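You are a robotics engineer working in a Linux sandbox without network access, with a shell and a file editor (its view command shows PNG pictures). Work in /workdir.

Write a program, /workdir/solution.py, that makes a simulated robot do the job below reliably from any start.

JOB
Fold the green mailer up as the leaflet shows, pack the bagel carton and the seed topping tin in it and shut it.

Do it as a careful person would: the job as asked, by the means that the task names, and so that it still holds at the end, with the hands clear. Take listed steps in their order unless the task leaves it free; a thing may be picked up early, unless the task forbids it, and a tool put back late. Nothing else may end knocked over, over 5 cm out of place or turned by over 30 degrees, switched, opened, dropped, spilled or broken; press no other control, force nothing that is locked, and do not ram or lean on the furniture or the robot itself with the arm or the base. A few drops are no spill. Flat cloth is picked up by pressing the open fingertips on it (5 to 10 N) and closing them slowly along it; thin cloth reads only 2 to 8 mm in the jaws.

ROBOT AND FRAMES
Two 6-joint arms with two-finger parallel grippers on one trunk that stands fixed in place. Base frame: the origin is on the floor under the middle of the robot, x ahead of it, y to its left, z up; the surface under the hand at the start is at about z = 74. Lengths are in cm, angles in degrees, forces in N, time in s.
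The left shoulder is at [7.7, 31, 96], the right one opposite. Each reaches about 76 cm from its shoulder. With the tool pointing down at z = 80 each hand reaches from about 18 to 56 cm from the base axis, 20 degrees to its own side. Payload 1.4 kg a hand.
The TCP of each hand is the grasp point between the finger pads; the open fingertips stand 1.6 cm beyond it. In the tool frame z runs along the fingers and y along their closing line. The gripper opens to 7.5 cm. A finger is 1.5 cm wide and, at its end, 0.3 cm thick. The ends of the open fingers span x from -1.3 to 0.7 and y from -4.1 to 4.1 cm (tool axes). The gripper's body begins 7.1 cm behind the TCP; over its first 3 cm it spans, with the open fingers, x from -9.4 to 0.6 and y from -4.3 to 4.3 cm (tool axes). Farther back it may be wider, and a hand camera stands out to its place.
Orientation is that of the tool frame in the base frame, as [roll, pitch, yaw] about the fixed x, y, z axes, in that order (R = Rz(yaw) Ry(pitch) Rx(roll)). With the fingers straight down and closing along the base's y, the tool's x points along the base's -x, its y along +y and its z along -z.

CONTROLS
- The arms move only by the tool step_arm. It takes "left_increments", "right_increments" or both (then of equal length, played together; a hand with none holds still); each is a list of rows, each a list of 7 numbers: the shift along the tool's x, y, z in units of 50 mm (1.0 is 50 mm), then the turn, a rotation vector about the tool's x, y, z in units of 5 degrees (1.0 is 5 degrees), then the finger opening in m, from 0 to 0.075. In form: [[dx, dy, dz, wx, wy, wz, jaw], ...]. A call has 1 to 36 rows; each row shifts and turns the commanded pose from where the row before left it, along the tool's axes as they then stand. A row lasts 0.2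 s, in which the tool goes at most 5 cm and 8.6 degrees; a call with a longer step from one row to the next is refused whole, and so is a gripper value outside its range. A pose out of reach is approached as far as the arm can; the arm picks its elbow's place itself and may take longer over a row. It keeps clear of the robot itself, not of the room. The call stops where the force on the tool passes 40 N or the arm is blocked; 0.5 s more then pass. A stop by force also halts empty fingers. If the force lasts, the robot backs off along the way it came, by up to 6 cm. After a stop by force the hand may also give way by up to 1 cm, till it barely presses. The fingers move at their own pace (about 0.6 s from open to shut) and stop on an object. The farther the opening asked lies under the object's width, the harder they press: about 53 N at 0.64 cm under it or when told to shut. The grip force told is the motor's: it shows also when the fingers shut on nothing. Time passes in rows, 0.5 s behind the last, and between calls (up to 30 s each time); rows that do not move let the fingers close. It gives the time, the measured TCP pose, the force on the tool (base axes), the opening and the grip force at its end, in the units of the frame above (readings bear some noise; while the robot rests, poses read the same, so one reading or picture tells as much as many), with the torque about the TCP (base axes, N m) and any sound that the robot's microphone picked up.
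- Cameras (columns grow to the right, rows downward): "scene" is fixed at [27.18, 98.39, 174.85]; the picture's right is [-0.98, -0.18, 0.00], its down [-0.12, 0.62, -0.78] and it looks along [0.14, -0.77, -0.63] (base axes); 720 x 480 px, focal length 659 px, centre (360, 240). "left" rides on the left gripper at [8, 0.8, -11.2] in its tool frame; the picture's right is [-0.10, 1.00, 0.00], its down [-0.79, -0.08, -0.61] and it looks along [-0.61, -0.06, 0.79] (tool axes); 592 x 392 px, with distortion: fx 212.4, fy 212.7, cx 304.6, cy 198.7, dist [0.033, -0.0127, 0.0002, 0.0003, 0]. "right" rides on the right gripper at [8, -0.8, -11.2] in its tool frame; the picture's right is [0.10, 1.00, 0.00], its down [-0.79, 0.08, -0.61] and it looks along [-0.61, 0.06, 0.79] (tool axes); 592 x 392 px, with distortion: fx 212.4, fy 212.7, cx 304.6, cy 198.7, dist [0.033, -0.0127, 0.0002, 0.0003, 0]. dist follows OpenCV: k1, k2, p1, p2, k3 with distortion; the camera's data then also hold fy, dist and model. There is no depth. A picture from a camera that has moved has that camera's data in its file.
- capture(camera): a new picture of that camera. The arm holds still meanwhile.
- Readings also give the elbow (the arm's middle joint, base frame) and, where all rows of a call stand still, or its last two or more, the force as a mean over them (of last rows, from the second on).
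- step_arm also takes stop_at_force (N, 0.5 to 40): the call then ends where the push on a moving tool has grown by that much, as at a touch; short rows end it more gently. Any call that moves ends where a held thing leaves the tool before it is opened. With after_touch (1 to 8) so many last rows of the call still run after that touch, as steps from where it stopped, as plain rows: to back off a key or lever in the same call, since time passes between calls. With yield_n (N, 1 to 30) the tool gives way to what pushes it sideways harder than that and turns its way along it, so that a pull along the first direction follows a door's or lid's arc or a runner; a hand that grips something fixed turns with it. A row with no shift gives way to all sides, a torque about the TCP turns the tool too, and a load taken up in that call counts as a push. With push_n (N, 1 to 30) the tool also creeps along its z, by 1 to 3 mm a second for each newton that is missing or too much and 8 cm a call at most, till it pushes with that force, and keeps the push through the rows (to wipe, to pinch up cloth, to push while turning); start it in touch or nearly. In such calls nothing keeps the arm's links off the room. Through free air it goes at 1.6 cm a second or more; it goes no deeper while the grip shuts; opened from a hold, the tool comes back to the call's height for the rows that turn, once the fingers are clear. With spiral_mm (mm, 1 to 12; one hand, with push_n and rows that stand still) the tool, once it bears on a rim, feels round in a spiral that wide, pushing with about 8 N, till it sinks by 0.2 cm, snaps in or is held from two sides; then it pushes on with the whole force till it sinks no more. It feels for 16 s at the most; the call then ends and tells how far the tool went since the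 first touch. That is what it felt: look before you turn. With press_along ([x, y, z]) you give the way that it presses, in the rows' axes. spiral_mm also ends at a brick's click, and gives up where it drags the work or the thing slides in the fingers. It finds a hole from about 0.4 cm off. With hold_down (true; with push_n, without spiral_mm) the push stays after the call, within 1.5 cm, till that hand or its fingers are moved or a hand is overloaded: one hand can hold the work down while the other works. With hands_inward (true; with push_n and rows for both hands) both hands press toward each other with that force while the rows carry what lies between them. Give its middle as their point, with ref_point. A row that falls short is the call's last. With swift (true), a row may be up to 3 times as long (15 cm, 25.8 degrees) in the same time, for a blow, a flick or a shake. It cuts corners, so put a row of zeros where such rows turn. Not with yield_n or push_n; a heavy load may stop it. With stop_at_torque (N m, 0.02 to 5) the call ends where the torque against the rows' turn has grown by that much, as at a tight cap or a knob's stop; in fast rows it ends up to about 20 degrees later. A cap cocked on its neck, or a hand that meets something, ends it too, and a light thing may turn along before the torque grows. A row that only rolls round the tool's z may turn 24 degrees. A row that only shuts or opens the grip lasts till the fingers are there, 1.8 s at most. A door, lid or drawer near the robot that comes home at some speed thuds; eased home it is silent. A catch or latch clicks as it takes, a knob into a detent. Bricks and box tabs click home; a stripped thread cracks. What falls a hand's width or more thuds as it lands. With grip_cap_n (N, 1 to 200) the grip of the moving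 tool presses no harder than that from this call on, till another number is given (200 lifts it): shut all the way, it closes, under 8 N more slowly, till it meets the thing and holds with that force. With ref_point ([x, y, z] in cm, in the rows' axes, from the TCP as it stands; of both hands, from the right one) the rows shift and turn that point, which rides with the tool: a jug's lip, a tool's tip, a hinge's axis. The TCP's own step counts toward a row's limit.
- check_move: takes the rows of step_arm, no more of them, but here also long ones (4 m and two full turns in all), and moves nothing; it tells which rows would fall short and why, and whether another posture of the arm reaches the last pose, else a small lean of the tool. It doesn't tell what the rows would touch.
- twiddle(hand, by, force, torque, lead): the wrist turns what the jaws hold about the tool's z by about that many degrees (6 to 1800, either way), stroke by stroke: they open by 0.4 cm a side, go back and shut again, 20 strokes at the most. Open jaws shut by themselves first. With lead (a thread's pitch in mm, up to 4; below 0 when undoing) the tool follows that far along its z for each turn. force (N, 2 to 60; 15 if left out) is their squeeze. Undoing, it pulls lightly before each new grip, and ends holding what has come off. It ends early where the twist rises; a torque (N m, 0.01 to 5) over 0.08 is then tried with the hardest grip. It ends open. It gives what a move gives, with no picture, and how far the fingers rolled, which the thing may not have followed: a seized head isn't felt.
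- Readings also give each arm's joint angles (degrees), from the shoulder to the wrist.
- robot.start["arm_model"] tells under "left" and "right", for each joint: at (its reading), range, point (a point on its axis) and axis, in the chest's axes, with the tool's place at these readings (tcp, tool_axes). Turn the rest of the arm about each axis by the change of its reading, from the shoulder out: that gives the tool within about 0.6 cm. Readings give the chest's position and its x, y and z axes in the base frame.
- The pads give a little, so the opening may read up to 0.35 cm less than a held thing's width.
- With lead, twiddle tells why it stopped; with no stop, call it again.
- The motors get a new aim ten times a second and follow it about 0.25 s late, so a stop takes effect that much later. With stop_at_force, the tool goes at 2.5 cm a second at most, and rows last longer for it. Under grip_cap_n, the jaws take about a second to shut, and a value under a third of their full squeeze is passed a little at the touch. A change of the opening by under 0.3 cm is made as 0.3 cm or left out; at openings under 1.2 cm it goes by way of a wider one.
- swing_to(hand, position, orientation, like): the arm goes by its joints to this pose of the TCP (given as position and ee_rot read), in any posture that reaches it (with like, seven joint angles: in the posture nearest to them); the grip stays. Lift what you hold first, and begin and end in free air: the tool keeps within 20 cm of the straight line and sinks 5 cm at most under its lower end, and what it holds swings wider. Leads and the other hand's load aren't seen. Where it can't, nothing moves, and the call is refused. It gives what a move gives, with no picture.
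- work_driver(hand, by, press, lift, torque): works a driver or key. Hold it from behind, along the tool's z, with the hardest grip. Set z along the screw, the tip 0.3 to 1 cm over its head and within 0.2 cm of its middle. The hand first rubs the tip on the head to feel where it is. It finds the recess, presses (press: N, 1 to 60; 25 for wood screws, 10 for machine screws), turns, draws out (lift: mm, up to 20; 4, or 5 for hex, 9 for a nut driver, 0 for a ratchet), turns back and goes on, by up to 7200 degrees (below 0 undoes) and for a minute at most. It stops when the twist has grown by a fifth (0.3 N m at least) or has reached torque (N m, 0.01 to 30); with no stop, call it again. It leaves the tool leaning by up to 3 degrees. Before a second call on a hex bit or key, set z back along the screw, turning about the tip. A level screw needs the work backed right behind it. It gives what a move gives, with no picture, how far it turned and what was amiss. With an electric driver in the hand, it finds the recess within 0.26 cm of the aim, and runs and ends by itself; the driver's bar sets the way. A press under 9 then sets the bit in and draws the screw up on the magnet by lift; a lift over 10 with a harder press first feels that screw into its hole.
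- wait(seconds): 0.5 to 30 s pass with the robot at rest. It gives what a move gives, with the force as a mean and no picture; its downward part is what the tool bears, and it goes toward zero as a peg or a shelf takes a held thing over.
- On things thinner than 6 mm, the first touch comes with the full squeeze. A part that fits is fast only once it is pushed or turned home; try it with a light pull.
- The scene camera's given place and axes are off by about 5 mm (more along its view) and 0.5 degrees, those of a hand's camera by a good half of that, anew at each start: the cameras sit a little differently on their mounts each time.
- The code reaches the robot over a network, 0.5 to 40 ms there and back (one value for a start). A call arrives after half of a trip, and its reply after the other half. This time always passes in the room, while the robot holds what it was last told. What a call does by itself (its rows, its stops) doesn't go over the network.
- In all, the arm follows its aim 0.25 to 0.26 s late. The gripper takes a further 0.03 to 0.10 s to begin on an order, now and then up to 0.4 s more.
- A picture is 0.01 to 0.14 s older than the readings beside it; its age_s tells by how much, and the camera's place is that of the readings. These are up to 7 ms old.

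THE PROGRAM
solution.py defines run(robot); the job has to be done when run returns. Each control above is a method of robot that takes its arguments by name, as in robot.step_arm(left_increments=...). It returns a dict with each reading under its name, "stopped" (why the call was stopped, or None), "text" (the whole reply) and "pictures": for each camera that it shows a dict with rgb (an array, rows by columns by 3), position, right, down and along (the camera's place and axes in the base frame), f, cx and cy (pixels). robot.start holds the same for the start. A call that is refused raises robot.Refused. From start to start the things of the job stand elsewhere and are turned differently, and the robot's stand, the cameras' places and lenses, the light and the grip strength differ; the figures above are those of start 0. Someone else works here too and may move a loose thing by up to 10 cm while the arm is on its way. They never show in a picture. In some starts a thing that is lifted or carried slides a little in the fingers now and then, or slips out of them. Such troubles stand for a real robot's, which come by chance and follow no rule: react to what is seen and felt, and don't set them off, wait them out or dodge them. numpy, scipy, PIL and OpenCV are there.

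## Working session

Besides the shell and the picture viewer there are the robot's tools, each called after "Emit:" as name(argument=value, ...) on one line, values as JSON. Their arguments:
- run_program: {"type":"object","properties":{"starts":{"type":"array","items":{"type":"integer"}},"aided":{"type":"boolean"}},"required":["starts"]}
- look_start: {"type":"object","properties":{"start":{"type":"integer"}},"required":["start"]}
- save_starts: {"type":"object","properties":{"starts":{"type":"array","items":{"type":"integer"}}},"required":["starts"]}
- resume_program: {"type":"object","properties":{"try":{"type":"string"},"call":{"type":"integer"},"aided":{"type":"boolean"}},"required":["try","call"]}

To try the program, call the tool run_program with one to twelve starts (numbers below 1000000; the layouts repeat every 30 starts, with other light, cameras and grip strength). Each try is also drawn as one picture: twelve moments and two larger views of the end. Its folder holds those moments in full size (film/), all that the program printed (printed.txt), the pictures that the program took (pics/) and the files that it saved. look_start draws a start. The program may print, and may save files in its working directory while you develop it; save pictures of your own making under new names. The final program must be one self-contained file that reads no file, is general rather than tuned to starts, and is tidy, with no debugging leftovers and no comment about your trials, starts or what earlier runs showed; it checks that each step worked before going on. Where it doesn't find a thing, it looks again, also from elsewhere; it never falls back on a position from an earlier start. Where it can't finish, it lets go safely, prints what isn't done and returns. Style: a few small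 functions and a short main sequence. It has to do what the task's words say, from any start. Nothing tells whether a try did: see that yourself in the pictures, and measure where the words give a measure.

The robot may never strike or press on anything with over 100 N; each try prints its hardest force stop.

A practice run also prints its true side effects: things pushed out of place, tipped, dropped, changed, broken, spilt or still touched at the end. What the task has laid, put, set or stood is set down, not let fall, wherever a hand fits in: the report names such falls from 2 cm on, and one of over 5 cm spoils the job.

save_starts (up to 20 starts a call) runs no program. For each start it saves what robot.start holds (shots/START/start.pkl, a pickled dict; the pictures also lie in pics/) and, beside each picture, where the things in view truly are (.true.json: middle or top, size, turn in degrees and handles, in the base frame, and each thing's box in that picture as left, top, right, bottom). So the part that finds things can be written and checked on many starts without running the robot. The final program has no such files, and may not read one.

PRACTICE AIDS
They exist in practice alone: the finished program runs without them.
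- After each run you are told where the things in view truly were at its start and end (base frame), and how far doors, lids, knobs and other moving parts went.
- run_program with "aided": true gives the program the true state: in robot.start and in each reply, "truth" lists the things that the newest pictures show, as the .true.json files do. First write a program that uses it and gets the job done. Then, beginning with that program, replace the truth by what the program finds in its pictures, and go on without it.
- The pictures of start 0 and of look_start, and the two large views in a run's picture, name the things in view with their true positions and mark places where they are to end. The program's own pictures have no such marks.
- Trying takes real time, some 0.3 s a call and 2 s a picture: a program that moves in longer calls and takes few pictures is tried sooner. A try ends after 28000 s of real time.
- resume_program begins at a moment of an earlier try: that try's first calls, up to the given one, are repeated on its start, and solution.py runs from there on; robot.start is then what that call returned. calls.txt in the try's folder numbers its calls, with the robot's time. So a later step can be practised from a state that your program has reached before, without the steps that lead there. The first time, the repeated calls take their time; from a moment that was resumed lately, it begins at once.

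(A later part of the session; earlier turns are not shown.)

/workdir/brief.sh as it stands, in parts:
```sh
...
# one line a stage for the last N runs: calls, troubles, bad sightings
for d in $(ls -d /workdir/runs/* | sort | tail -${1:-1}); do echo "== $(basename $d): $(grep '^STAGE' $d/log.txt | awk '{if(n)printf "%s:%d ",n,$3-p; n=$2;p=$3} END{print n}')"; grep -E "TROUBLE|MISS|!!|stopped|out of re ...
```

```bash
cd /workdir && awk '/STAGE shut/,0' runs/080_start6/log.txt | sed -e 's/  */ /g' | cut -c1-200 | head -24; echo; for s in 5 7; do awk '/STAGE shut/,0' runs/080_start$s/log.txt | sed -e 's/  */ /g' | cut -c1-200 | sed -n '8,13p'; done; grep -E "^edge|^goal" runs/080*/log.txt; sed -n '/^4[4-9] /,/^50 /p' runs/080_start2/log.txt | sed -e 's/  */ /g' | cut -c1-420
```

```text
STAGE shut 387
 SEE (40.1 0.2 -87.1) err (-0.12 0.14 -0.08) 579 lid=-0/-1 
391 L(-9.3 -0.9 6.3) e(-0.5 -0.4 -0.4) F(-2 0 22) j0.0/43 
 SEE (40.1 0.2 -87.3) err (-0.06 0.08 -0.30) 405 
394 R(2.0 5.6 21.2) e(0.0 -0.0 0.0) F(2 -1 1) j4.0/0 fw=90 
395 R(2.0 5.6 21.3) e(-0.0 -0.1 0.0) F(4 -6 0) j0.2/59 tf=2 
396 R(2.1 7.9 19.5) e(0.1 0.2 0.1) F(-1 2 0) j0.2/59 bw=88 l=-22 tf=62 
397 R(2.1 7.8 19.5) e(0.0 0.1 0.0) F(0 -1 -2) j3.0/0 bw=89 tf=56 
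398 R(1.9 5.3 23.0) e(-0.1 0.1 0.2) F(1 1 -2) j3.0/0 
399 R(1.8 1.9 16.0) e(-0.3 2.2 2.2) F(-4 6 7) j4.5/1 bw=90 l=4 tf=115 
400 R(2.5 -1.9 6.8) e(0.5 1.0 -0.1) F(4 -3 1) j4.5/0 M(44.9 0.7 -75) l=5 liw=99 llw=102 tf=66 
401 R(2.9 -7.0 4.5) e(0.9 -1.0 -1.6) F(3 -3 2) j7.4/0 
402 R(2.2 -6.0 13.9) e(0.1 0.0 -0.3) F(0 -1 -4) j7.4/0 
403 L(-11.3 -1.3 9.6) e(-0.3 -0.3 -0.4) F(1 -3 0) j0.0/43 
404 L(-11.5 -1.5 10.2) e(-0.3 -0.2 -0.4) F(1 -0 -3) j0.0/43 
405 L(-19.2 -0.1 13.8) e(-0.1 -0.0 -0.2) F(0 1 -1) j7.0/0 
406 R(2.3 -6.0 14.6) e(0.1 -0.1 -0.3) F(-0 -0 -3) j7.4/0 
407 R(19.2 -1.9 13.8) e(0.3 -0.0 -0.2) F(-1 1 -1) j7.1/0 
 SEE (44.8 0.8 -74.8) err (-0.13 0.09 0.21) 505 lid=6/5 tuck=90/66 
TROUBLE the lid does not stay shut 410
411 L(-19.4 -0.6 13.6) e(-0.0 -0.0 -0.2) F(1 3 -0) j7.0/0 
412 R(17.8 -10.8 13.6) e(0.1 -0.1 -0.2) F(-0 4 2) j7.1/0 
 SEE (44.8 0.8 -74.8) err (-0.10 0.09 0.21) 494 tuck=90/66 
 SEE (44.8 0.8 -74.8) err (-0.11 0.09 0.18) 504 lid=7/5 tuck=90/66 

391 R(2.0 8.0 19.4) e(-0.0 0.2 -0.1) F(1 0 -2) j3.0/0 tf=56 
392 R(2.0 5.3 22.7) e(-0.0 0.2 -0.1) F(-3 6 -0) j3.0/0 
393 R(2.0 -0.3 13.5) e(0.0 0.0 -0.3) F(-3 3 4) j4.5/0 bw=91 fw=90 l=30 tf=114 
394 R(1.9 -2.3 7.4) e(-0.1 0.6 0.5) F(3 -5 3) j4.3/0 M(41.7 -0.9 -87) bw=89 fw=89 l=78 tf=103 
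395 R(2.1 -6.2 6.1) e(0.1 -0.2 -0.1) F(-1 1 8) j7.4/0 M(39.6 -1.4 -93) bw=91 l=91 tf=88 
396 R(2.0 -6.0 13.9) e(0.0 0.0 -0.2) F(-1 -1 -4) j7.4/0 
372 R(2.2 8.1 19.5) e(0.2 0.3 0.0) F(-2 3 -0) j0.2/55 bw=89 l=-23 tf=62 
373 R(2.2 8.0 19.4) e(0.2 0.2 -0.0) F(0 -0 -2) j3.0/0 tf=56 
374 R(2.2 5.3 22.6) e(0.2 0.1 -0.2) F(-4 5 -2) j3.0/0 
375 R(2.0 0.1 13.8) e(0.0 0.4 -0.0) F(-3 2 4) j4.5/0 bw=90 fw=90 l=30 tf=114 
376 R(1.9 -2.2 7.8) e(-0.1 0.8 0.9) F(1 -5 4) j4.3/4 M(39.5 -1.6 -92) l=72 row=90 tf=115 
377 R(2.1 -5.3 5.9) e(0.1 0.7 -0.2) F(5 -1 6) j7.4/1 M(39.4 -1.7 -92) fw=89 l=91 tf=88 
runs/080_start2/log.txt:edge 27.5 leaflet 79.0
runs/080_start2/log.txt:goal [ 38.5   0.  -90. ]
runs/080_start2/log.txt:edge 27.5 leaflet 79.0
runs/080_start2/log.txt:goal [ 38.5   0.  -90. ]
runs/080_start5/log.txt:edge 32.5 leaflet 84.0
runs/080_start5/log.txt:goal [ 42.5   0.  -90. ]
runs/080_start6/log.txt:edge 22.5 leaflet 76.0
runs/080_start6/log.txt:goal [ 38.5   0.  -90. ]
runs/080_start7/log.txt:edge 22.5 leaflet 71.0
runs/080_start7/log.txt:goal [ 38.5   0.  -90. ]
runs/080_start8/log.txt:edge 19.5 leaflet 70.0
runs/080_start8/log.txt:goal [ 38.2   0.  -90. ]
runs/080_start9/log.txt:edge 29.5 leaflet 84.0
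runs/080_start9/log.txt:goal [ 39.5   0.  -90. ]
44 L(35.1 6.4 79.0) e(-0.2 0.1 -0.3) F(5 -2 0) j0.0/39 R(49.9 -11.7 79.7) e(0.6 0.3 0.4) F(-3 -2 1) j0.0/36 
45 L(44.5 8.2 74.2) e(-0.6 -0.3 -0.1) F(-7 3 10) j0.0/39 R(31.0 -9.5 74.3) e(-0.1 0.3 0.0) F(10 -1 7) j0.0/37 M(39.5 -4.3 -42) 
46 L(44.2 8.3 85.8) e(-0.3 0.1 -0.4) F(0 0 -4) j7.0/0 R(31.1 -9.3 86.4) e(0.0 0.2 0.1) F(-1 -1 -3) j7.0/0 M(39.4 -4.3 -43) 
 SEE (39.4 -4.4 -42.8) err (0.02 -0.14 0.21) 
50 L(40.5 6.8 83.0) e(6.4 0.4 3.7) F(5 -4 0) j0.0/39 R(40.8 -9.8 83.4) e(-6.6 2.6 4.1) F(-9 -3 0) j0.0/35 ['left hand out of reach, approached as far as the arm can: row 4 (row 4: the arm would meet the other arm; short by 1.1 cm and 1.0 degrees)']
```

View /workdir/runs/080_start9/film.png

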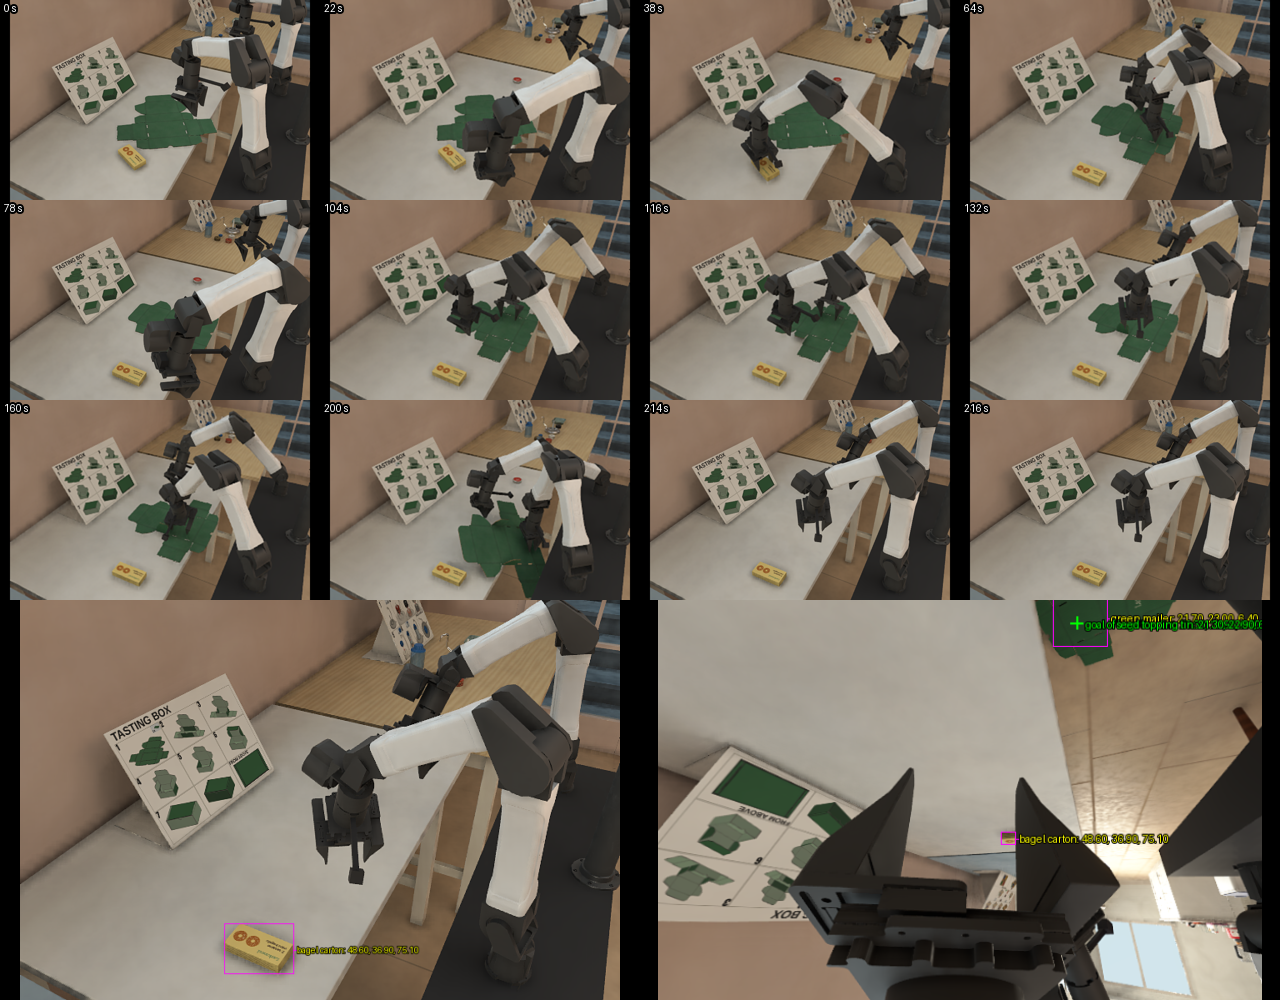

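```bash
cd /workdir && wc -l src/*.py && cat src/a_head.py src/b_arm.py
```

```text
   51 src/a_head.py
  219 src/b_arm.py
  271 src/c_flat.py
  109 src/d_bench.py
   82 src/dev.py
  142 src/e_items.py
  127 src/f_place.py
  330 src/g_fold.py
   61 src/h_main.py
    1 src/x1.py
   17 src/xr.py
 1410 total
"""Folds a roll-end mailer from its flat blank, packs a carton and a tin in it and shuts it.

Lengths are in cm, angles in degrees.  Points on the mailer are (u, v, w): u to the right along
the front wall, v from the front wall to the back wall, w up, from the middle of its floor.
"""
import re
from contextlib import suppress

import cv2
import numpy as np
from scipy.ndimage import map_coordinates
from scipy.spatial.transform import Rotation

TABLE = 74.0
X, Y, Z = np.eye(3)
RAD = np.pi / 180


class Trouble(Exception):
    """The job cannot go on."""


def unit(a):
    a = np.asarray(a, float)
    return a / (np.linalg.norm(a, axis=-1, keepdims=True) + 1e-12)


def turn(axis, degrees):
    x, y, z = unit(axis)
    k = np.array([[0, -z, y], [z, 0, -x], [-y, x, 0]])
    return np.eye(3) + np.sin(degrees * RAD) * k + (1 - np.cos(degrees * RAD)) * k @ k


def rotation(vector):
    return turn(vector, np.linalg.norm(vector))


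def rotvec(matrix):
    return cv2.Rodrigues(matrix)[0].ravel() / RAD


def frame(z, x):
    """Tool axes with the fingers along z and the camera side as near to x as can be."""
    z = unit(z)
    x = unit(x - z * (z @ x))
    return np.c_[x, np.cross(z, x), z]


def wrap(degrees):
    return (degrees + 180) % 360 - 180


# ---------------------------------------------------------------- arms

JOINTS = [0, 1, 3, 4, 5, 6]
FRICTION = np.array([0.4, 0.72, 0.55, 0.62, 0.55, 0.5])    # lag of each moving joint, degrees
BACKLASH = np.array([0.16, 0.04, 0, 0.04, 0.07, 0.09])    # the unread part of that lag
STIFFNESS = np.array([80, 80, 80, 10, 10, 10]) * RAD      # N m per degree
SAG = np.array([0, 0.05, 0.07, 0.36, 0.35, 0])            # unread give, degrees per N m
MASSES = np.array([1.2, 1.0, 0.45, 0.4, 0.7])
HOME = np.array([0, 28, 119, 31, 90, 0.0])                # posture in which the read position is right
USUAL_OFFSET = np.array([0, -0.6, -0.1, 0, 0, 0])
TIP = np.array([0.1, 0.0, 1.6])                           # end of the shut fingers, tool axes


class Arm:
    """Kinematics of one arm, with the errors of its readings as far as they are known."""

    def __init__(self, side, start):
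        model, chest = start["arm_model"][side], np.array(start["chest position"])
        self.side, self.sign = side, 1 if side == "right" else -1
        self.at = np.array(model["at"])[JOINTS]
        self.low, self.high = np.array(model["range"])[JOINTS].T + [[2.0], [-2.0]]
        self.points = np.array(model["point"])[JOINTS] + chest
        self.axes = unit(np.array(model["axis"])[JOINTS])
        self.tcp = np.array(model["tcp"]) + chest
        self.tool = Rotation.from_matrix(np.array(model["tool_axes"]).T).as_matrix()
        self.lead = np.zeros(6)
        self.correct(np.zeros(6))
        self.read(start)
        self.aim, self.command = self.q.copy(), self.reading
        self.jaw = min(start[side + "_grip_width"], 7.5)

    def chain(self, q):
        """Tool place and axes, and each joint's point and axis."""
        r, t, points, axes = np.eye(3), np.zeros(3), [], []
        for point, axis, angle in zip(self.points, self.axes, q - self.at):
            points.append(r @ point + t)
            axes.append(r @ axis)
            r = r @ turn(axis, angle)
            t = points[-1] - r @ point
        return r @ self.tcp + t, r @ self.tool, np.array(points), np.array(axes)

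    def error(self, q):
        """True joint angles less the read ones."""
        p, r, points, axes = self.chain(q)
        centres = np.vstack([(points[1:4] + points[2:5]) / 2, points[5], p + r @ [-4, 0, -8]])
        moment = np.cumsum((centres * MASSES[:, None])[::-1], 0)[::-1]
        lever = moment - np.cumsum(MASSES[::-1])[::-1, None] * points[1:]
        torque = -0.0981 * (lever[:, 1] * axes[1:, 0] - lever[:, 0] * axes[1:, 1])
        return self.offset + SAG * np.r_[0, torque]

    def correct(self, offset):
        self.offset = USUAL_OFFSET + offset
        self.shift = self.chain(HOME)[0] - self.chain(HOME + self.error(HOME))[0]

    def jacobian(self, q, point):
        """Shift of a point on the tool and turn of the tool for a degree of each joint."""
        _, _, points, axes = self.chain(q)
        return np.vstack([np.cross(axes, point - points).T * RAD, axes.T])

    def solve(self, p, r, q, bounded=True):
        """Joint angles near q that put the model's tool at a pose, and by how far they miss."""
        best = q, np.inf
        for _ in range(25):
            now, axes_now, points, axes = self.chain(q)
            miss = np.r_[p - now, 0.25 * rotvec(r @ axes_now.T)]
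            size = np.linalg.norm(miss)
            if size < best[1]:
                best = q, size
            if size < 0.005:
                break
            j = np.vstack([np.cross(axes, now - points).T * RAD, 0.25 * axes.T])
            step = j.T @ np.linalg.solve(j @ j.T + (1e-4 + 0.002 * min(size, 2)) * np.eye(6), miss)
            q = q + step * min(1, 25 / np.abs(step).max())
            if bounded:
                q = np.clip(q, self.low, self.high)
        return best

    def joints_for(self, tip, r, near):
        """Readings at which the fingertips truly are at a pose."""
        q, miss = self.solve(tip - r @ TIP - self.shift, r, near + self.offset)
        return np.clip(q - self.error(q - self.offset), self.low, self.high), miss

    def reaches(self, tip, r):
        """Whether a pose is in reach with room to spare in every joint."""
        q, miss = self.joints_for(tip, r, np.r_[self.aim[0], 30, 90, 40, 90, 0])
        return miss < 0.1 and min((q - self.low).min(), (self.high - q).min()) > 4

    def pose(self, q=None):
        """True place of the fingertips and true tool axes."""
        q = self.q if q is None else q
        p, r, _, _ = self.chain(q + self.error(q))
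        return p + r @ TIP + self.shift, r

    def read(self, reply):
        r = Rotation.from_euler("xyz", reply[self.side + "_ee_rot"], degrees=True).as_matrix()
        self.reading = np.array(reply[self.side + "_position"]), r
        rough = np.array(reply[self.side + "_joint angles"])[JOINTS]
        self.q = self.solve(*self.reading, rough, bounded=False)[0] - BACKLASH * np.sign(self.lead)
        self.force = np.array(reply[self.side + "_force"])
        self.width = reply[self.side + "_grip_width"]

    def facing(self, tip, pitch, roll=0):
        """Tool axes leaning out from the shoulder by pitch, the camera on the shoulder's side."""
        out = unit((tip - self.points[0]) * [1, 1, 0])
        return frame(out * np.sin(pitch * RAD) - Z * np.cos(pitch * RAD), -out - Z * 1e-3) @ turn(Z, roll)


class Hands:
    """Moves both arms along fingertip paths, making up for their friction and their errors."""

    def __init__(self, robot):
        self.robot = robot
        self.left, self.right = Arm("left", robot.start), Arm("right", robot.start)
        self.arms = self.left, self.right
        self.heard = ""

    def line(self, arm, waypoints, speed=4.0, spin=7.0):
        """Joint rows through waypoints (tip, axes[, jaw[, force]]), in straight lines."""
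        q, jaw0, rows = arm.aim, arm.jaw, []
        p0, r0 = arm.pose(q)
        for p, r, *rest in waypoints:
            jaw = jaw0 if not rest or rest[0] is None else rest[0]
            force = rest[1] if len(rest) > 1 else None
            swing = rotvec(r @ r0.T)
            n = max(1, int(np.ceil(max(np.linalg.norm(p - p0) / speed, np.linalg.norm(swing) / spin, abs(jaw - jaw0) / 2) - 0.01)))
            for k in np.arange(1, n + 1) / n:
                q, miss = arm.joints_for(p0 + k * (p - p0), rotation(k * swing) @ r0, q)
                if miss > 0.3 and k == 1: note(f"MISS {arm.side} {miss:.1f} at {p0 + k * (p - p0)} q {q}")  # dev
                if miss > 3:
                    raise Trouble("a place is out of reach")
                rows.append((q, jaw0 + k * (jaw - jaw0), force))
            p0, r0, jaw0 = p, r, jaw
        return rows

    def swing(self, arm, tip, r, jaw=None):
        """Joint rows straight through joint space to a pose."""
        goal, miss = arm.joints_for(tip, r, np.r_[arm.aim[0], 30, 90, 40, 90, 0])
        if miss > 0.3: note(f"MISS swing {arm.side} {miss:.1f} at {tip} q {goal}")  # dev
        if miss > 3:
            raise Trouble("a place is out of reach")
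        n = int(np.abs(goal - arm.aim).max() / 5) + 1
        return [(arm.aim + (goal - arm.aim) * k / n, arm.jaw if jaw is None else jaw, None) for k in range(1, n + 1)]

    def play(self, plans, **options):
        """Runs joint rows {arm: [(q, jaw, force)]}; the shorter plan waits at its end."""
        poses = {}
        for arm, rows in plans.items():
            poses[arm], at = [], arm.q.copy()
            for q, jaw, force in rows:
                moving = np.abs(q - at) > 0.08
                arm.lead = np.where(moving, np.sign(q - at) * FRICTION, arm.lead)
                at = np.where(moving, q, at)
                goal = q + arm.lead
                if force is not None:
                    goal = goal + np.asarray(force) @ arm.jacobian(q, arm.pose(q)[0])[:3] / RAD / 100 / STIFFNESS
                poses[arm].append((*arm.chain(np.clip(goal, arm.low - 1, arm.high + 1))[:2], jaw))
                arm.aim, arm.jaw = q, jaw
        self.send(poses, **options)

    def send(self, poses, **options):
        """Commands the read poses {arm: [(place, axes, jaw)]}, going on where something slips from the jaws."""
        done, count = 0, max(map(len, poses.values()))
        while done < count:
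            rows, ends = {arm: [] for arm in poses}, []
            for i in range(done, count):
                goals = {arm: path[min(i, len(path) - 1)] for arm, path in poses.items()}
                n = 1 + int(max(max(np.linalg.norm(p - arm.command[0]) / 4.8,
                                    np.linalg.norm(rotvec(arm.command[1].T @ r)) / 8.3) for arm, (p, r, _) in goals.items()))
                if len(ends) + n > 36:
                    break
                ends += [i] * (n - 1) + [i + 1]
                for arm, (p, r, jaw) in goals.items():
                    p0, r0 = arm.command
                    spin = rotvec(r0.T @ r) / n
                    for k in range(n):
                        shift = (r0 @ rotation(k * spin)).T @ (p - p0) / n
                        rows[arm].append([*map(float, shift / 5), *map(float, spin / 5), float(jaw) / 100])
                    arm.command = p, r
            try:
                reply = self.robot.step_arm(**{arm.side + "_increments": r for arm, r in rows.items()}, **options)
            except self.robot.Refused as refusal:
                raise Trouble(str(refusal))
            for arm in self.arms:
                arm.read(reply)
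            self.heard += reply["text"]
            done = ends[-1]
            trace(self, reply, list(poses))  # dev
            if reply["stopped"] or "out of reach" in reply["text"]:
                slip = re.search(r"row (\d+) \((\w+) hand.*left the tool", reply["stopped"] or "")
                for arm in self.arms if reply["stopped"] else poses:
                    arm.command = arm.reading
                if not slip or getattr(self, slip[2]).jaw < 0.5:
                    for arm in self.arms:
                        arm.aim = arm.q.copy()
                    raise Trouble("something slipped from the fingers" if slip else "an arm was stopped")
                done = ends[int(slip[1]) - 1]

    def go(self, arm, *waypoints, **pace):
        self.play({arm: self.line(arm, waypoints, **pace)})

    def grip(self, arm, jaw, cap=200):
        """Opens or shuts the fingers where they are and gives the opening that they came to."""
        arm.jaw, before = jaw, np.inf
        while abs(arm.width - before) > 0.1:
            before = arm.width
            self.send({arm: [(*arm.command, jaw)]}, grip_cap_n=cap)
            if abs(arm.width - jaw) < 0.3:
                break
        return arm.width

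    def settle(self, *arms, within=0.15):
        """Repeats the last aim until the fingertips are there."""
        for _ in range(3):
            off = [a for a in arms if np.linalg.norm(a.pose()[0] - a.pose(a.aim)[0]) > within]
            if not off:
                break
            self.play({a: [(a.aim, a.jaw, None)] for a in off})
```

```bash
cd /workdir && cat src/c_flat.py src/dev.py
```

```text
# ---------------------------------------------------------------- the mailer's shape

CARD, WALL, LID = 0.3, 6.3, 10.97
FRONT, BACK, SIDE, EAR, WING = -5.65, 5.66, 9.32, 9.0, 8.22     # where the creases lie


def whole(half):
    return half + [(-u, v) for u, v in half[::-1]]


def cut_panels():
    """{name: (parent, point on the crease, way it points, outline)} of the flat blank."""
    ear = [(EAR, 5.9), (13.9, 5.9), (14.25, 6.4), (14.25, 10.25), (11.8, 11.55), (EAR, 11.72)]
    panels = {
        "floor": (None, Y, Y, whole([(SIDE, FRONT), (SIDE, BACK)])),
        "front": ("floor", FRONT * Y, -Y, whole([(0.2, -10.9), (0.75, -11.2), (1.05, -11.95), (EAR, -11.95), (EAR, FRONT)])),
        "back": ("floor", BACK * Y, Y, whole([(EAR, BACK), (EAR, 11.96)])),
        "lid": ("back", 11.96 * Y, Y, whole([(WING, 11.96), (WING, 22.93)])),
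        "tuck": ("lid", 22.93 * Y, Y, whole([(7.8, 22.93), (7.8, 26.6), (7.65, 27.37), (7.21, 28.01), (6.57, 28.45), (5.8, 28.6)]))}
    for side, out in (("left ", -X), ("right ", X)):
        for name, parent, outline in [
                ("front ear", "front", [(u, -v) for u, v in ear]), ("back ear", "back", ear),
                ("outer", "floor", [(SIDE, -5.75), (15.63, -5.75), (15.63, 5.75), (SIDE, 5.75)]),
                ("top", side + "outer", [(15.63, -5.4), (16.32, -5.37), (16.32, 5.37), (15.63, 5.4)]),
                ("inner", side + "top", [(16.32, -5.37), (22.45, -5.1), (22.45, 5.1), (16.32, 5.37)]),
                ("wing", "lid", [(WING, 12.15), (9.5, 12.55), (10.7, 13.2), (11.8, 14.2), (12.8, 15.5), (13.65, 17), (13.65, 20.25), (WING, 22.25)])]:
            panels[side + name] = parent, outline[0][0] * out, out, [(u * out[0], v) for u, v in outline]
    return panels


def along_edges(outline, step=0.6):
    """Points round an outline, and the outward normals there (zero at its corners)."""
    corners = np.c_[outline, np.full(len(outline), CARD / 2)]
    sense, points, normals = np.sign(cv2.contourArea(np.float32(outline), True)), [], []
    for a, b in zip(corners, np.roll(corners, -1, 0)):
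        n = int(np.linalg.norm(b - a) / step)
        points += [a] + [a + (b - a) * (k + 0.5) / n for k in range(n)]
        normals += [0 * Z] + [sense * np.cross(unit(b - a), Z)] * n
    return np.array(points), np.array(normals)


PANELS = cut_panels()
EDGES = {name: along_edges(panel[3]) for name, panel in PANELS.items()}
SLOT = {name: 2 + i for i, name in enumerate(PANELS)}   # a state is x, y, yaw and the creases' angles


def place_of(state):
    """Origin and axes of the mailer's frame."""
    return np.array([state[0], state[1], TABLE]), turn(Z, state[2])


def flat(x, y, yaw):
    return np.r_[x, y, yaw, np.zeros(len(PANELS) - 1)]


class Shape:
    """The edges of all panels in the room, and how each number of the state moves them."""

    def __init__(self, state):
        origin, axes = place_of(state)
        frames = {"floor": (origin, axes, [(2, origin, Z)])}
        for name, (parent, crease, out, _) in list(PANELS.items())[1:]:
            (p, r, joints), crease, axis = frames[parent], crease + CARD / 2 * Z, np.cross(out, Z)
            folded = r @ turn(axis, state[SLOT[name]])
            frames[name] = p + (r - folded) @ crease, folded, joints + [(SLOT[name], p + r @ crease, r @ axis)]
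        self.frames = frames
        self.rims = [p + EDGES[name][0] @ r.T for name, (p, r, _) in frames.items()]
        self.points = np.vstack(self.rims)

    def details(self):
        """For each edge point: its outward normal, its face's normal and its shift by each number."""
        normals, faces, slopes = [], [], []
        for points, (name, (_, r, joints)) in zip(self.rims, self.frames.items()):
            normals.append(EDGES[name][1] @ r.T)
            faces.append(np.tile(r[:, 2], (len(points), 1)))
            slopes.append(np.tile(np.eye(3, 2 + len(PANELS)) * [[1], [1], [0]], (len(points), 1, 1)))
            for slot, pivot, axis in joints:
                slopes[-1][..., slot] = np.cross(axis, points - pivot) * RAD
        return np.vstack(normals), np.vstack(faces), np.vstack(slopes)

    def draw(self, pixels, size):
        """The silhouette, given the pixels of all edge points."""
        mask, at = np.zeros(size, np.uint8), 0
        for rim in self.rims:
            cv2.fillPoly(mask, [(pixels[at:at + len(rim)].clip(-2000, 2000) * 8).astype(np.int32)], 1, shift=3)
            at += len(rim)
        return mask


# ---------------------------------------------------------------- seeing

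class View:
    """A picture with its camera; the camera's pose follows the calibration."""

    def __init__(self, name, picture, arm):
        self.name, self.picture, self.arm = name, picture, arm
        self.given = np.array(picture["position"]), np.array([picture[k] for k in ("right", "down", "along")]).T
        self.place, self.axes = self.given
        self.play = np.repeat([0.06, 0.13] if arm else [0.03, 0.02], 3)
        self.rgb = cv2.GaussianBlur(picture["rgb"].astype(np.float32), (0, 0), 0.7)
        self.red = self.rgb[..., 0].copy()
        self.green = (self.rgb @ np.float32([-0.6, 1, -0.4])) / (self.rgb.sum(-1) + 30)
        self.vote = np.float32(self.green > 0.055) - ((self.green < 0.03) & (self.red > 70))
        if arm:
            p, r = arm.reading
            self.q, self.given = arm.q.copy(), (r.T @ (self.place - p) - TIP, r.T @ self.axes)

    def correct(self, errors):
        """Places the camera by the shift and turn of its mount; gives how all the errors move it."""
        place, axes = self.given[0] + errors[-6:-3], rotation(errors[-3:]) @ self.given[1]
        if not self.arm:
            self.place, self.axes = place, axes
            return np.eye(6)
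        arm = self.arm
        tip, r = arm.pose(self.q)
        self.place, self.axes = tip + r @ place, r @ axes
        joints = arm.jacobian(self.q + arm.offset, self.place - arm.shift)
        joints[:3] -= arm.jacobian(HOME, arm.chain(HOME)[0])[:3]
        return np.hstack([joints, np.kron(np.eye(2), r)])

    def project(self, points):
        d, c = (points - self.place) @ self.axes, self.picture
        xy = d[..., :2] / np.maximum(d[..., 2:], 0.1)
        if "dist" in c:
            r2 = np.minimum((xy ** 2).sum(-1, keepdims=True), 3.2)
            xy = xy * (1 + c["dist"][0] * r2 + c["dist"][1] * r2 ** 2)
        return xy * [c["f"], c.get("fy", c["f"])] + [c["cx"] - 0.5, c["cy"] - 0.5]

    def scale(self, point):
        """Pixels to a centimetre."""
        return self.picture["f"] / np.linalg.norm(point - self.place)

    def plan(self, image, height, step):
        """An image as seen from above at a height over the table: x runs along the rows, from CORNER."""
        grid = np.stack([*np.meshgrid(*np.arange(0, 160, step) + CORNER[:, None]), np.full((int(160 / step),) * 2, TABLE + height)], -1)
        return cv2.remap(image, np.float32(self.project(grid)), None, cv2.INTER_LINEAR)

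    def overlap(self, shape):
        """Green less light area, in square cm, that a shape would cover."""
        return (self.vote * shape.draw(self.project(shape.points), self.vote.shape)).sum() / self.scale(shape.points[0]) ** 2

    def find_edges(self, pixels, normals, reach):
        """How far along each normal green card gives way to something lighter, NaN where nowhere."""
        s = np.arange(-reach - 4, reach + 4.01, 0.5)
        line = pixels[:, None] + s[:, None] * normals[:, None]
        green, red = sample(self.green, line), sample(self.red, line)
        rise = red[:, 10:-6] - red[:, 6:-10]
        fits = (green[:, :-16] > 0.055) & (green[:, 16:] < 0.04) & (red[:, 16:] > 1.5 * red[:, :-16])
        score = np.nan_to_num(np.where(fits, rise / (red[:, 16:] + 1), 0)) * (1 - 0.3 * np.abs(s[8:-8]) / reach)
        i, best = np.arange(len(pixels)), score.argmax(1)
        j = best.clip(1, score.shape[1] - 2)
        a, b, c = rise[i, j - 1], rise[i, j], rise[i, j + 1]
        found = s[8:-8][j] + 0.5 * np.clip(0.5 * (a - c) / np.minimum(a - 2 * b + c, -1e-6), -1, 1)
        return np.where((score[i, best] > 0.12) & (j == best), found, np.nan)

    def misses(self, shape, reach):
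        """By how many pixels the silhouette misses, and how the state and the camera's shift and turn move it."""
        normals, faces, slopes = shape.details()
        pixels = self.project(shape.points)
        lens = np.stack([self.project(shape.points + 0.01 * e) - pixels for e in np.eye(3)], 1) / 0.01
        across = unit(np.einsum("ni,nij->nj", np.cross(faces, normals), lens)[:, ::-1] * [1, -1])
        pull = np.einsum("nij,nj->ni", lens, across)
        outward = np.sign((pull * normals).sum(1, keepdims=True))
        across, pull = across * outward, pull * outward
        cover = shape.draw(pixels, self.red.shape)
        pixels = pixels + across * CARD / 2 * np.abs((pull * faces).sum(1, keepdims=True))
        free = (sample(cover, pixels + 2.5 * across) == 0) & (sample(cover, pixels + 5 * across) == 0)
        miss = np.full(len(pixels), np.nan)
        miss[free] = self.find_edges(pixels[free], across[free], reach)
        seen = np.isfinite(miss)
        pull = pull[seen]
        return miss[seen], np.einsum("ni,nij->nj", pull, slopes[seen]), -np.c_[pull, np.cross(shape.points[seen] - self.place, pull) * RAD]


CORNER = np.array([-25.0, -80.0])


def sample(image, pixels):
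    return map_coordinates(image, [pixels[..., 1], pixels[..., 0]], output=float, order=1, cval=np.nan)


def spot(views, state, yaws):
    """Rough state of the mailer: its silhouette, at these yaws, matched to plans of the table."""
    plans, best = [view.plan(view.vote, 0, 1.0) for view in views], (-np.inf,)
    for yaw in yaws:
        shape, match = Shape(np.r_[state[:2], yaw, state[3:]]), 0
        for view, plan in zip(views, plans):
            rays = shape.points - view.place
            shadow = view.place + rays * (TABLE - view.place[2]) / rays[:, 2:]
            mask = np.float32(shape.draw(shadow[:, :2] - state[:2] + 36, (73, 73)))
            match = match + cv2.matchTemplate(plan, 2 * mask - cv2.dilate(mask, np.ones((5, 5))), cv2.TM_CCORR)
        row, column = np.unravel_index(match.argmax(), match.shape)
        best = max(best, (match.max(), *(CORNER + [column + 36, row + 36]), yaw))
    return np.r_[best[1:], state[3:]]


def fit(views, guess, spread, plays, reaches):
    """Moves the state and the cameras, within their spreads, until the silhouette lies on the card's edges.
    Gives the state, how many edge points fit, and the weight of the fit."""
    n = len(guess)
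    prior = 1 / np.concatenate([spread, *plays]) ** 2
    total = np.zeros(len(prior))
    for reach in reaches:
        shape, misses, slopes, widths = Shape(guess + total[:n]), [], [], []
        for i, view in enumerate(views):
            pixels = np.clip(reach * view.scale(shape.points.mean(0)), 3, 32)
            miss, by_state, by_camera = view.misses(shape, round(pixels))
            misses.append(miss)
            slopes.append(np.c_[by_state, np.kron(np.eye(len(views))[i], by_camera)])
            widths.append(np.full(len(miss), pixels / 5))
        miss, slope, width = map(np.concatenate, (misses, slopes, widths))
        step = np.zeros(len(prior))
        for _ in range(5):
            weight = 1 / (width ** 2 + (miss - slope @ step) ** 2) / 3
            normal = slope.T @ (slope * weight[:, None])
            step = np.linalg.solve(normal + np.diag(prior), slope.T @ (weight * miss) - prior * total)
        total += step
        for view, change in zip(views, step[n:].reshape(-1, 6)):
            view.place, view.axes = view.place + change[:3], rotation(change[3:]) @ view.axes
    return guess + total[:n], int((np.abs(miss - slope @ step) < 1).sum()), normal


class Eyes:
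    """Takes pictures and keeps the errors of the arms and cameras, measured on the flat blank."""

    SLOTS = {"left": slice(0, 12), "right": slice(12, 24), "scene": slice(24, 30)}
    SPREAD = np.array([0.5, 0.5, 0.5, 3, 2, 3, 0.3, 0.3, 0.3, 0.35, 0.35, 0.35] * 2 + [0.6] * 3 + [0.5] * 3)

    def __init__(self, hands):
        self.hands, self.errors, self.records = hands, np.zeros(30), []

    def take(self, name):
        reply = self.hands.robot.capture(camera=name)
        view = View(name, reply["pictures"][name], getattr(self.hands, name, None))
        view.correct(self.errors[self.SLOTS[name]])
        keep(view, reply)  # dev
        return view

    def calibrate(self, views, state):
        """Fits the errors and the flat blank's pose to these views and to all earlier ones."""
        origin, axes = place_of(state)
        group = []
        for view in views:
            _, count, weight = fit([view], state, np.full(len(state), 1e-4), [np.repeat([1.5, 3.0], 3)], (4, 2.5, 1.5, 1, 0.5, 0.3, 0.3))
            if count > 40:
                noise = np.linalg.inv(weight[-6:, -6:] + 1e-6 * np.eye(6)) + np.diag(view.play ** 2)
                group.append((view, axes.T @ (view.place - origin), axes.T @ view.axes, np.linalg.inv(noise)))
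        self.records.append((state[:3].copy(), group))
        for _ in range(4):
            size = 30 + 3 * len(self.records)
            normal = np.diag(np.r_[1 / self.SPREAD ** 2, np.full(size - 30, 1e-3)])
            right = np.r_[-self.errors / self.SPREAD ** 2, np.zeros(size - 30)]
            for i, (at, records) in enumerate(self.records):
                origin, axes = place_of(at)
                for view, place, tilt, weight in records:
                    slope = np.zeros((6, size))
                    slope[:, self.SLOTS[view.name]] = view.correct(self.errors[self.SLOTS[view.name]])
                    slope[:, 30 + 3 * i:33 + 3 * i] = -np.c_[np.eye(6)[:, :2], np.r_[np.cross(Z, axes @ place) * RAD, Z]]
                    miss = np.r_[origin + axes @ place - view.place, rotvec(axes @ tilt @ view.axes.T)]
                    weight = weight / (1 + miss @ weight @ miss / 40)
                    normal += slope.T @ weight @ slope
                    right += slope.T @ weight @ miss
            step = np.linalg.solve(normal, right)
            self.errors += step[:30]
            for i, (at, _) in enumerate(self.records):
                at += step[30 + 3 * i:33 + 3 * i]
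            for arm in self.hands.arms:
                arm.correct(self.errors[self.SLOTS[arm.side]][:6])
        note(f"calibrated on {len(group)}/{len(views)}", self.records[-1][0], self.errors)  # dev
        return flat(*self.records[-1][0])


import pickle, time, os, io, copy
np.set_printoptions(precision=2, suppress=True, linewidth=250)
LOG = open('log.txt', 'w')
DEV = dict(n=0, truth={}, origin=None, views=[], dyn=[], states={}, bench=None, slow=False, fresh=set(), last='')
def note(*a): print(*a, file=LOG, flush=True)
def digest(reply):
    if 'truth' not in reply: return ''
    o = []
    for t in reply['truth']:
        DEV['truth'][t['name']] = t
        if t['name'] == 'green mailer':
            o.insert(0, 'M(%.1f %.1f %.0f%s)' % (*t['centre'][:2], t['yaw'], ' tilt%d' % t['tilt'] if t['tilt'] else ''))
        elif abs(t.get('now', 0)) > 1.4: o.append(''.join(w[0] for w in t['name'].split()[2:]) + '=%.0f' % t['now'])
    o = o[:1] + sorted(o[1:]); s = ' '.join(x for x in o if x not in DEV['fresh']); DEV['fresh'] = set(o)
    return s
def local(p):
    b = DEV['bench']
    if b is None or b.state is None or DEV.get('world'): return p
    o, r = place_of(b.state); return (p - o) @ r
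def fmt(a, d=1): return '(' + ' '.join('%.*f' % (d, x) for x in a) + ')'
def snapshot():
    b = DEV['bench']
    if b is not None and hasattr(b.eyes, 'errors'):
        DEV['states'][DEV['n']] = copy.deepcopy(dict(arms=[a.__dict__ for a in b.hands.arms], errors=b.eyes.errors, items=[i.pose for i in DEV['items']],
                                                     bench={k: v for k, v in b.__dict__.items() if k not in ('hands', 'eyes')}))
def trace(hands, reply, arms):
    DEV['n'] += 1
    s = ''
    for a in arms:
        p = a.pose()[0]; e = local(p) - local(a.pose(a.aim)[0])
        s += f" {a.side[0].upper()}{fmt(local(p))} e{fmt(e)} F{fmt(local(a.force) - local(0 * X), 0)} j{a.width:.1f}/{reply[a.side + '_grip_force']:.0f}"
    extra = [l for l in reply['text'].split('\n') if not l.startswith(('time_s', 'left_', 'right_', 'chest', 'left joints', 'right joints', 'stops so far', 'stopped')) or any(k in l.lower() for k in ('click', 'sound', 'hear', 'thud', 'snap'))]
    note(DEV['n'], s, digest(reply), reply['stopped'] or '', extra or '')
    snapshot()
def keep(view, reply):
    DEV['n'] += 1
    s = digest(reply)
    if s: note(DEV['n'], ' ', view.name, s)
    pic = dict(view.picture); pic['rgb'] = None
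    DEV['views'].append(dict(n=DEV['n'], name=view.name, picture=pic, place=view.place, axes=view.axes, truth=dict(DEV['truth']),
                             png=cv2.imencode('.png', view.picture['rgb'])[1] if DEV.get('png') else None))
    snapshot()
TNAME = {'front': 'front wall', 'back': 'back wall', 'lid': 'lid', 'tuck': 'tuck flap'}
for s_ in ('left', 'right'):
    TNAME.update({f'{s_} front ear': f'{s_} front ear', f'{s_} back ear': f'{s_} back ear', f'{s_} outer': f'{s_} outer wall', f'{s_} top': f'{s_} wall top', f'{s_} inner': f'{s_} inner wall', f'{s_} wing': f'{s_} lid wing'})
def true_state():
    T = DEV['truth']; m = T['green mailer']; s = flat(*m['centre'][:2], m['yaw'])
    for k, n in TNAME.items(): s[SLOT[k]] = T.get('green mailer ' + n, {}).get('now', 0)
    return s
def short(k): return ''.join(w[0] for w in k.split()) if ' ' in k else k
def compare(b, count='', at=()):
    snapshot()
    if 'green mailer' not in DEV['truth']:
        return note('  SEE', fmt(b.state[:3]), count, ' '.join('%s=%.0f' % (short(k), b.angle(k)) for k in TNAME if k in at or abs(b.angle(k)) > 3))
    t = true_state(); e = b.state - t; e[2] = wrap(e[2])
    note('  SEE', fmt(b.state[:3]), 'err', fmt(e[:3], 2), count, ' '.join('%s=%.0f/%.0f' % (short(k), b.angle(k), t[SLOT[k]]) for k in TNAME if k in at or abs(e[SLOT[k]]) > 4),
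         '!!' if np.linalg.norm(e[:2]) > 0.35 or abs(e[2]) > 1.5 else '')
def compare_item(item):
    t = DEV['truth'].get(item.name); snapshot()
    note('  ITEM', item.name[:5], None if item.pose is None else fmt(item.pose), t and fmt([*t['centre'], t['yaw']]))
def restore(robot, run, n):
    data = pickle.load(open(f'/workdir/runs/{run}/dev.pkl', 'rb')); views = [v for v in data['views'] if v['n'] <= n]; data = data['states'][n]
    if views: DEV['truth'] = views[-1]['truth']
    hands = Hands.__new__(Hands); hands.robot = robot; hands.heard = ''; arms = []
    for d in data['arms']:
        a = Arm.__new__(Arm); a.__dict__.update(d); arms.append(a)
    hands.left, hands.right = hands.arms = tuple(arms)
    eyes = Eyes(hands); eyes.errors = data['errors']; DEV['n'] = n; note(digest(robot.start))
    b = DEV['bench'] = Bench(hands, eyes); b.__dict__.update(data['bench'])
    for item, pose in zip(DEV['items'], data['items']): item.pose = pose
    snapshot()
    return b
def finish():
    pickle.dump(dict(views=DEV['views'], states=DEV['states'], looks=DEV.get('looks')), open('dev.pkl', 'wb'))
def slow(b, on=True):
    def go(arm, *points, **style):
        for p in points:
            Bench.go(b, arm, p, **style); style.update(*p[3:])
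    if on: DEV['go'] = go
    else: DEV.pop('go', None)
```

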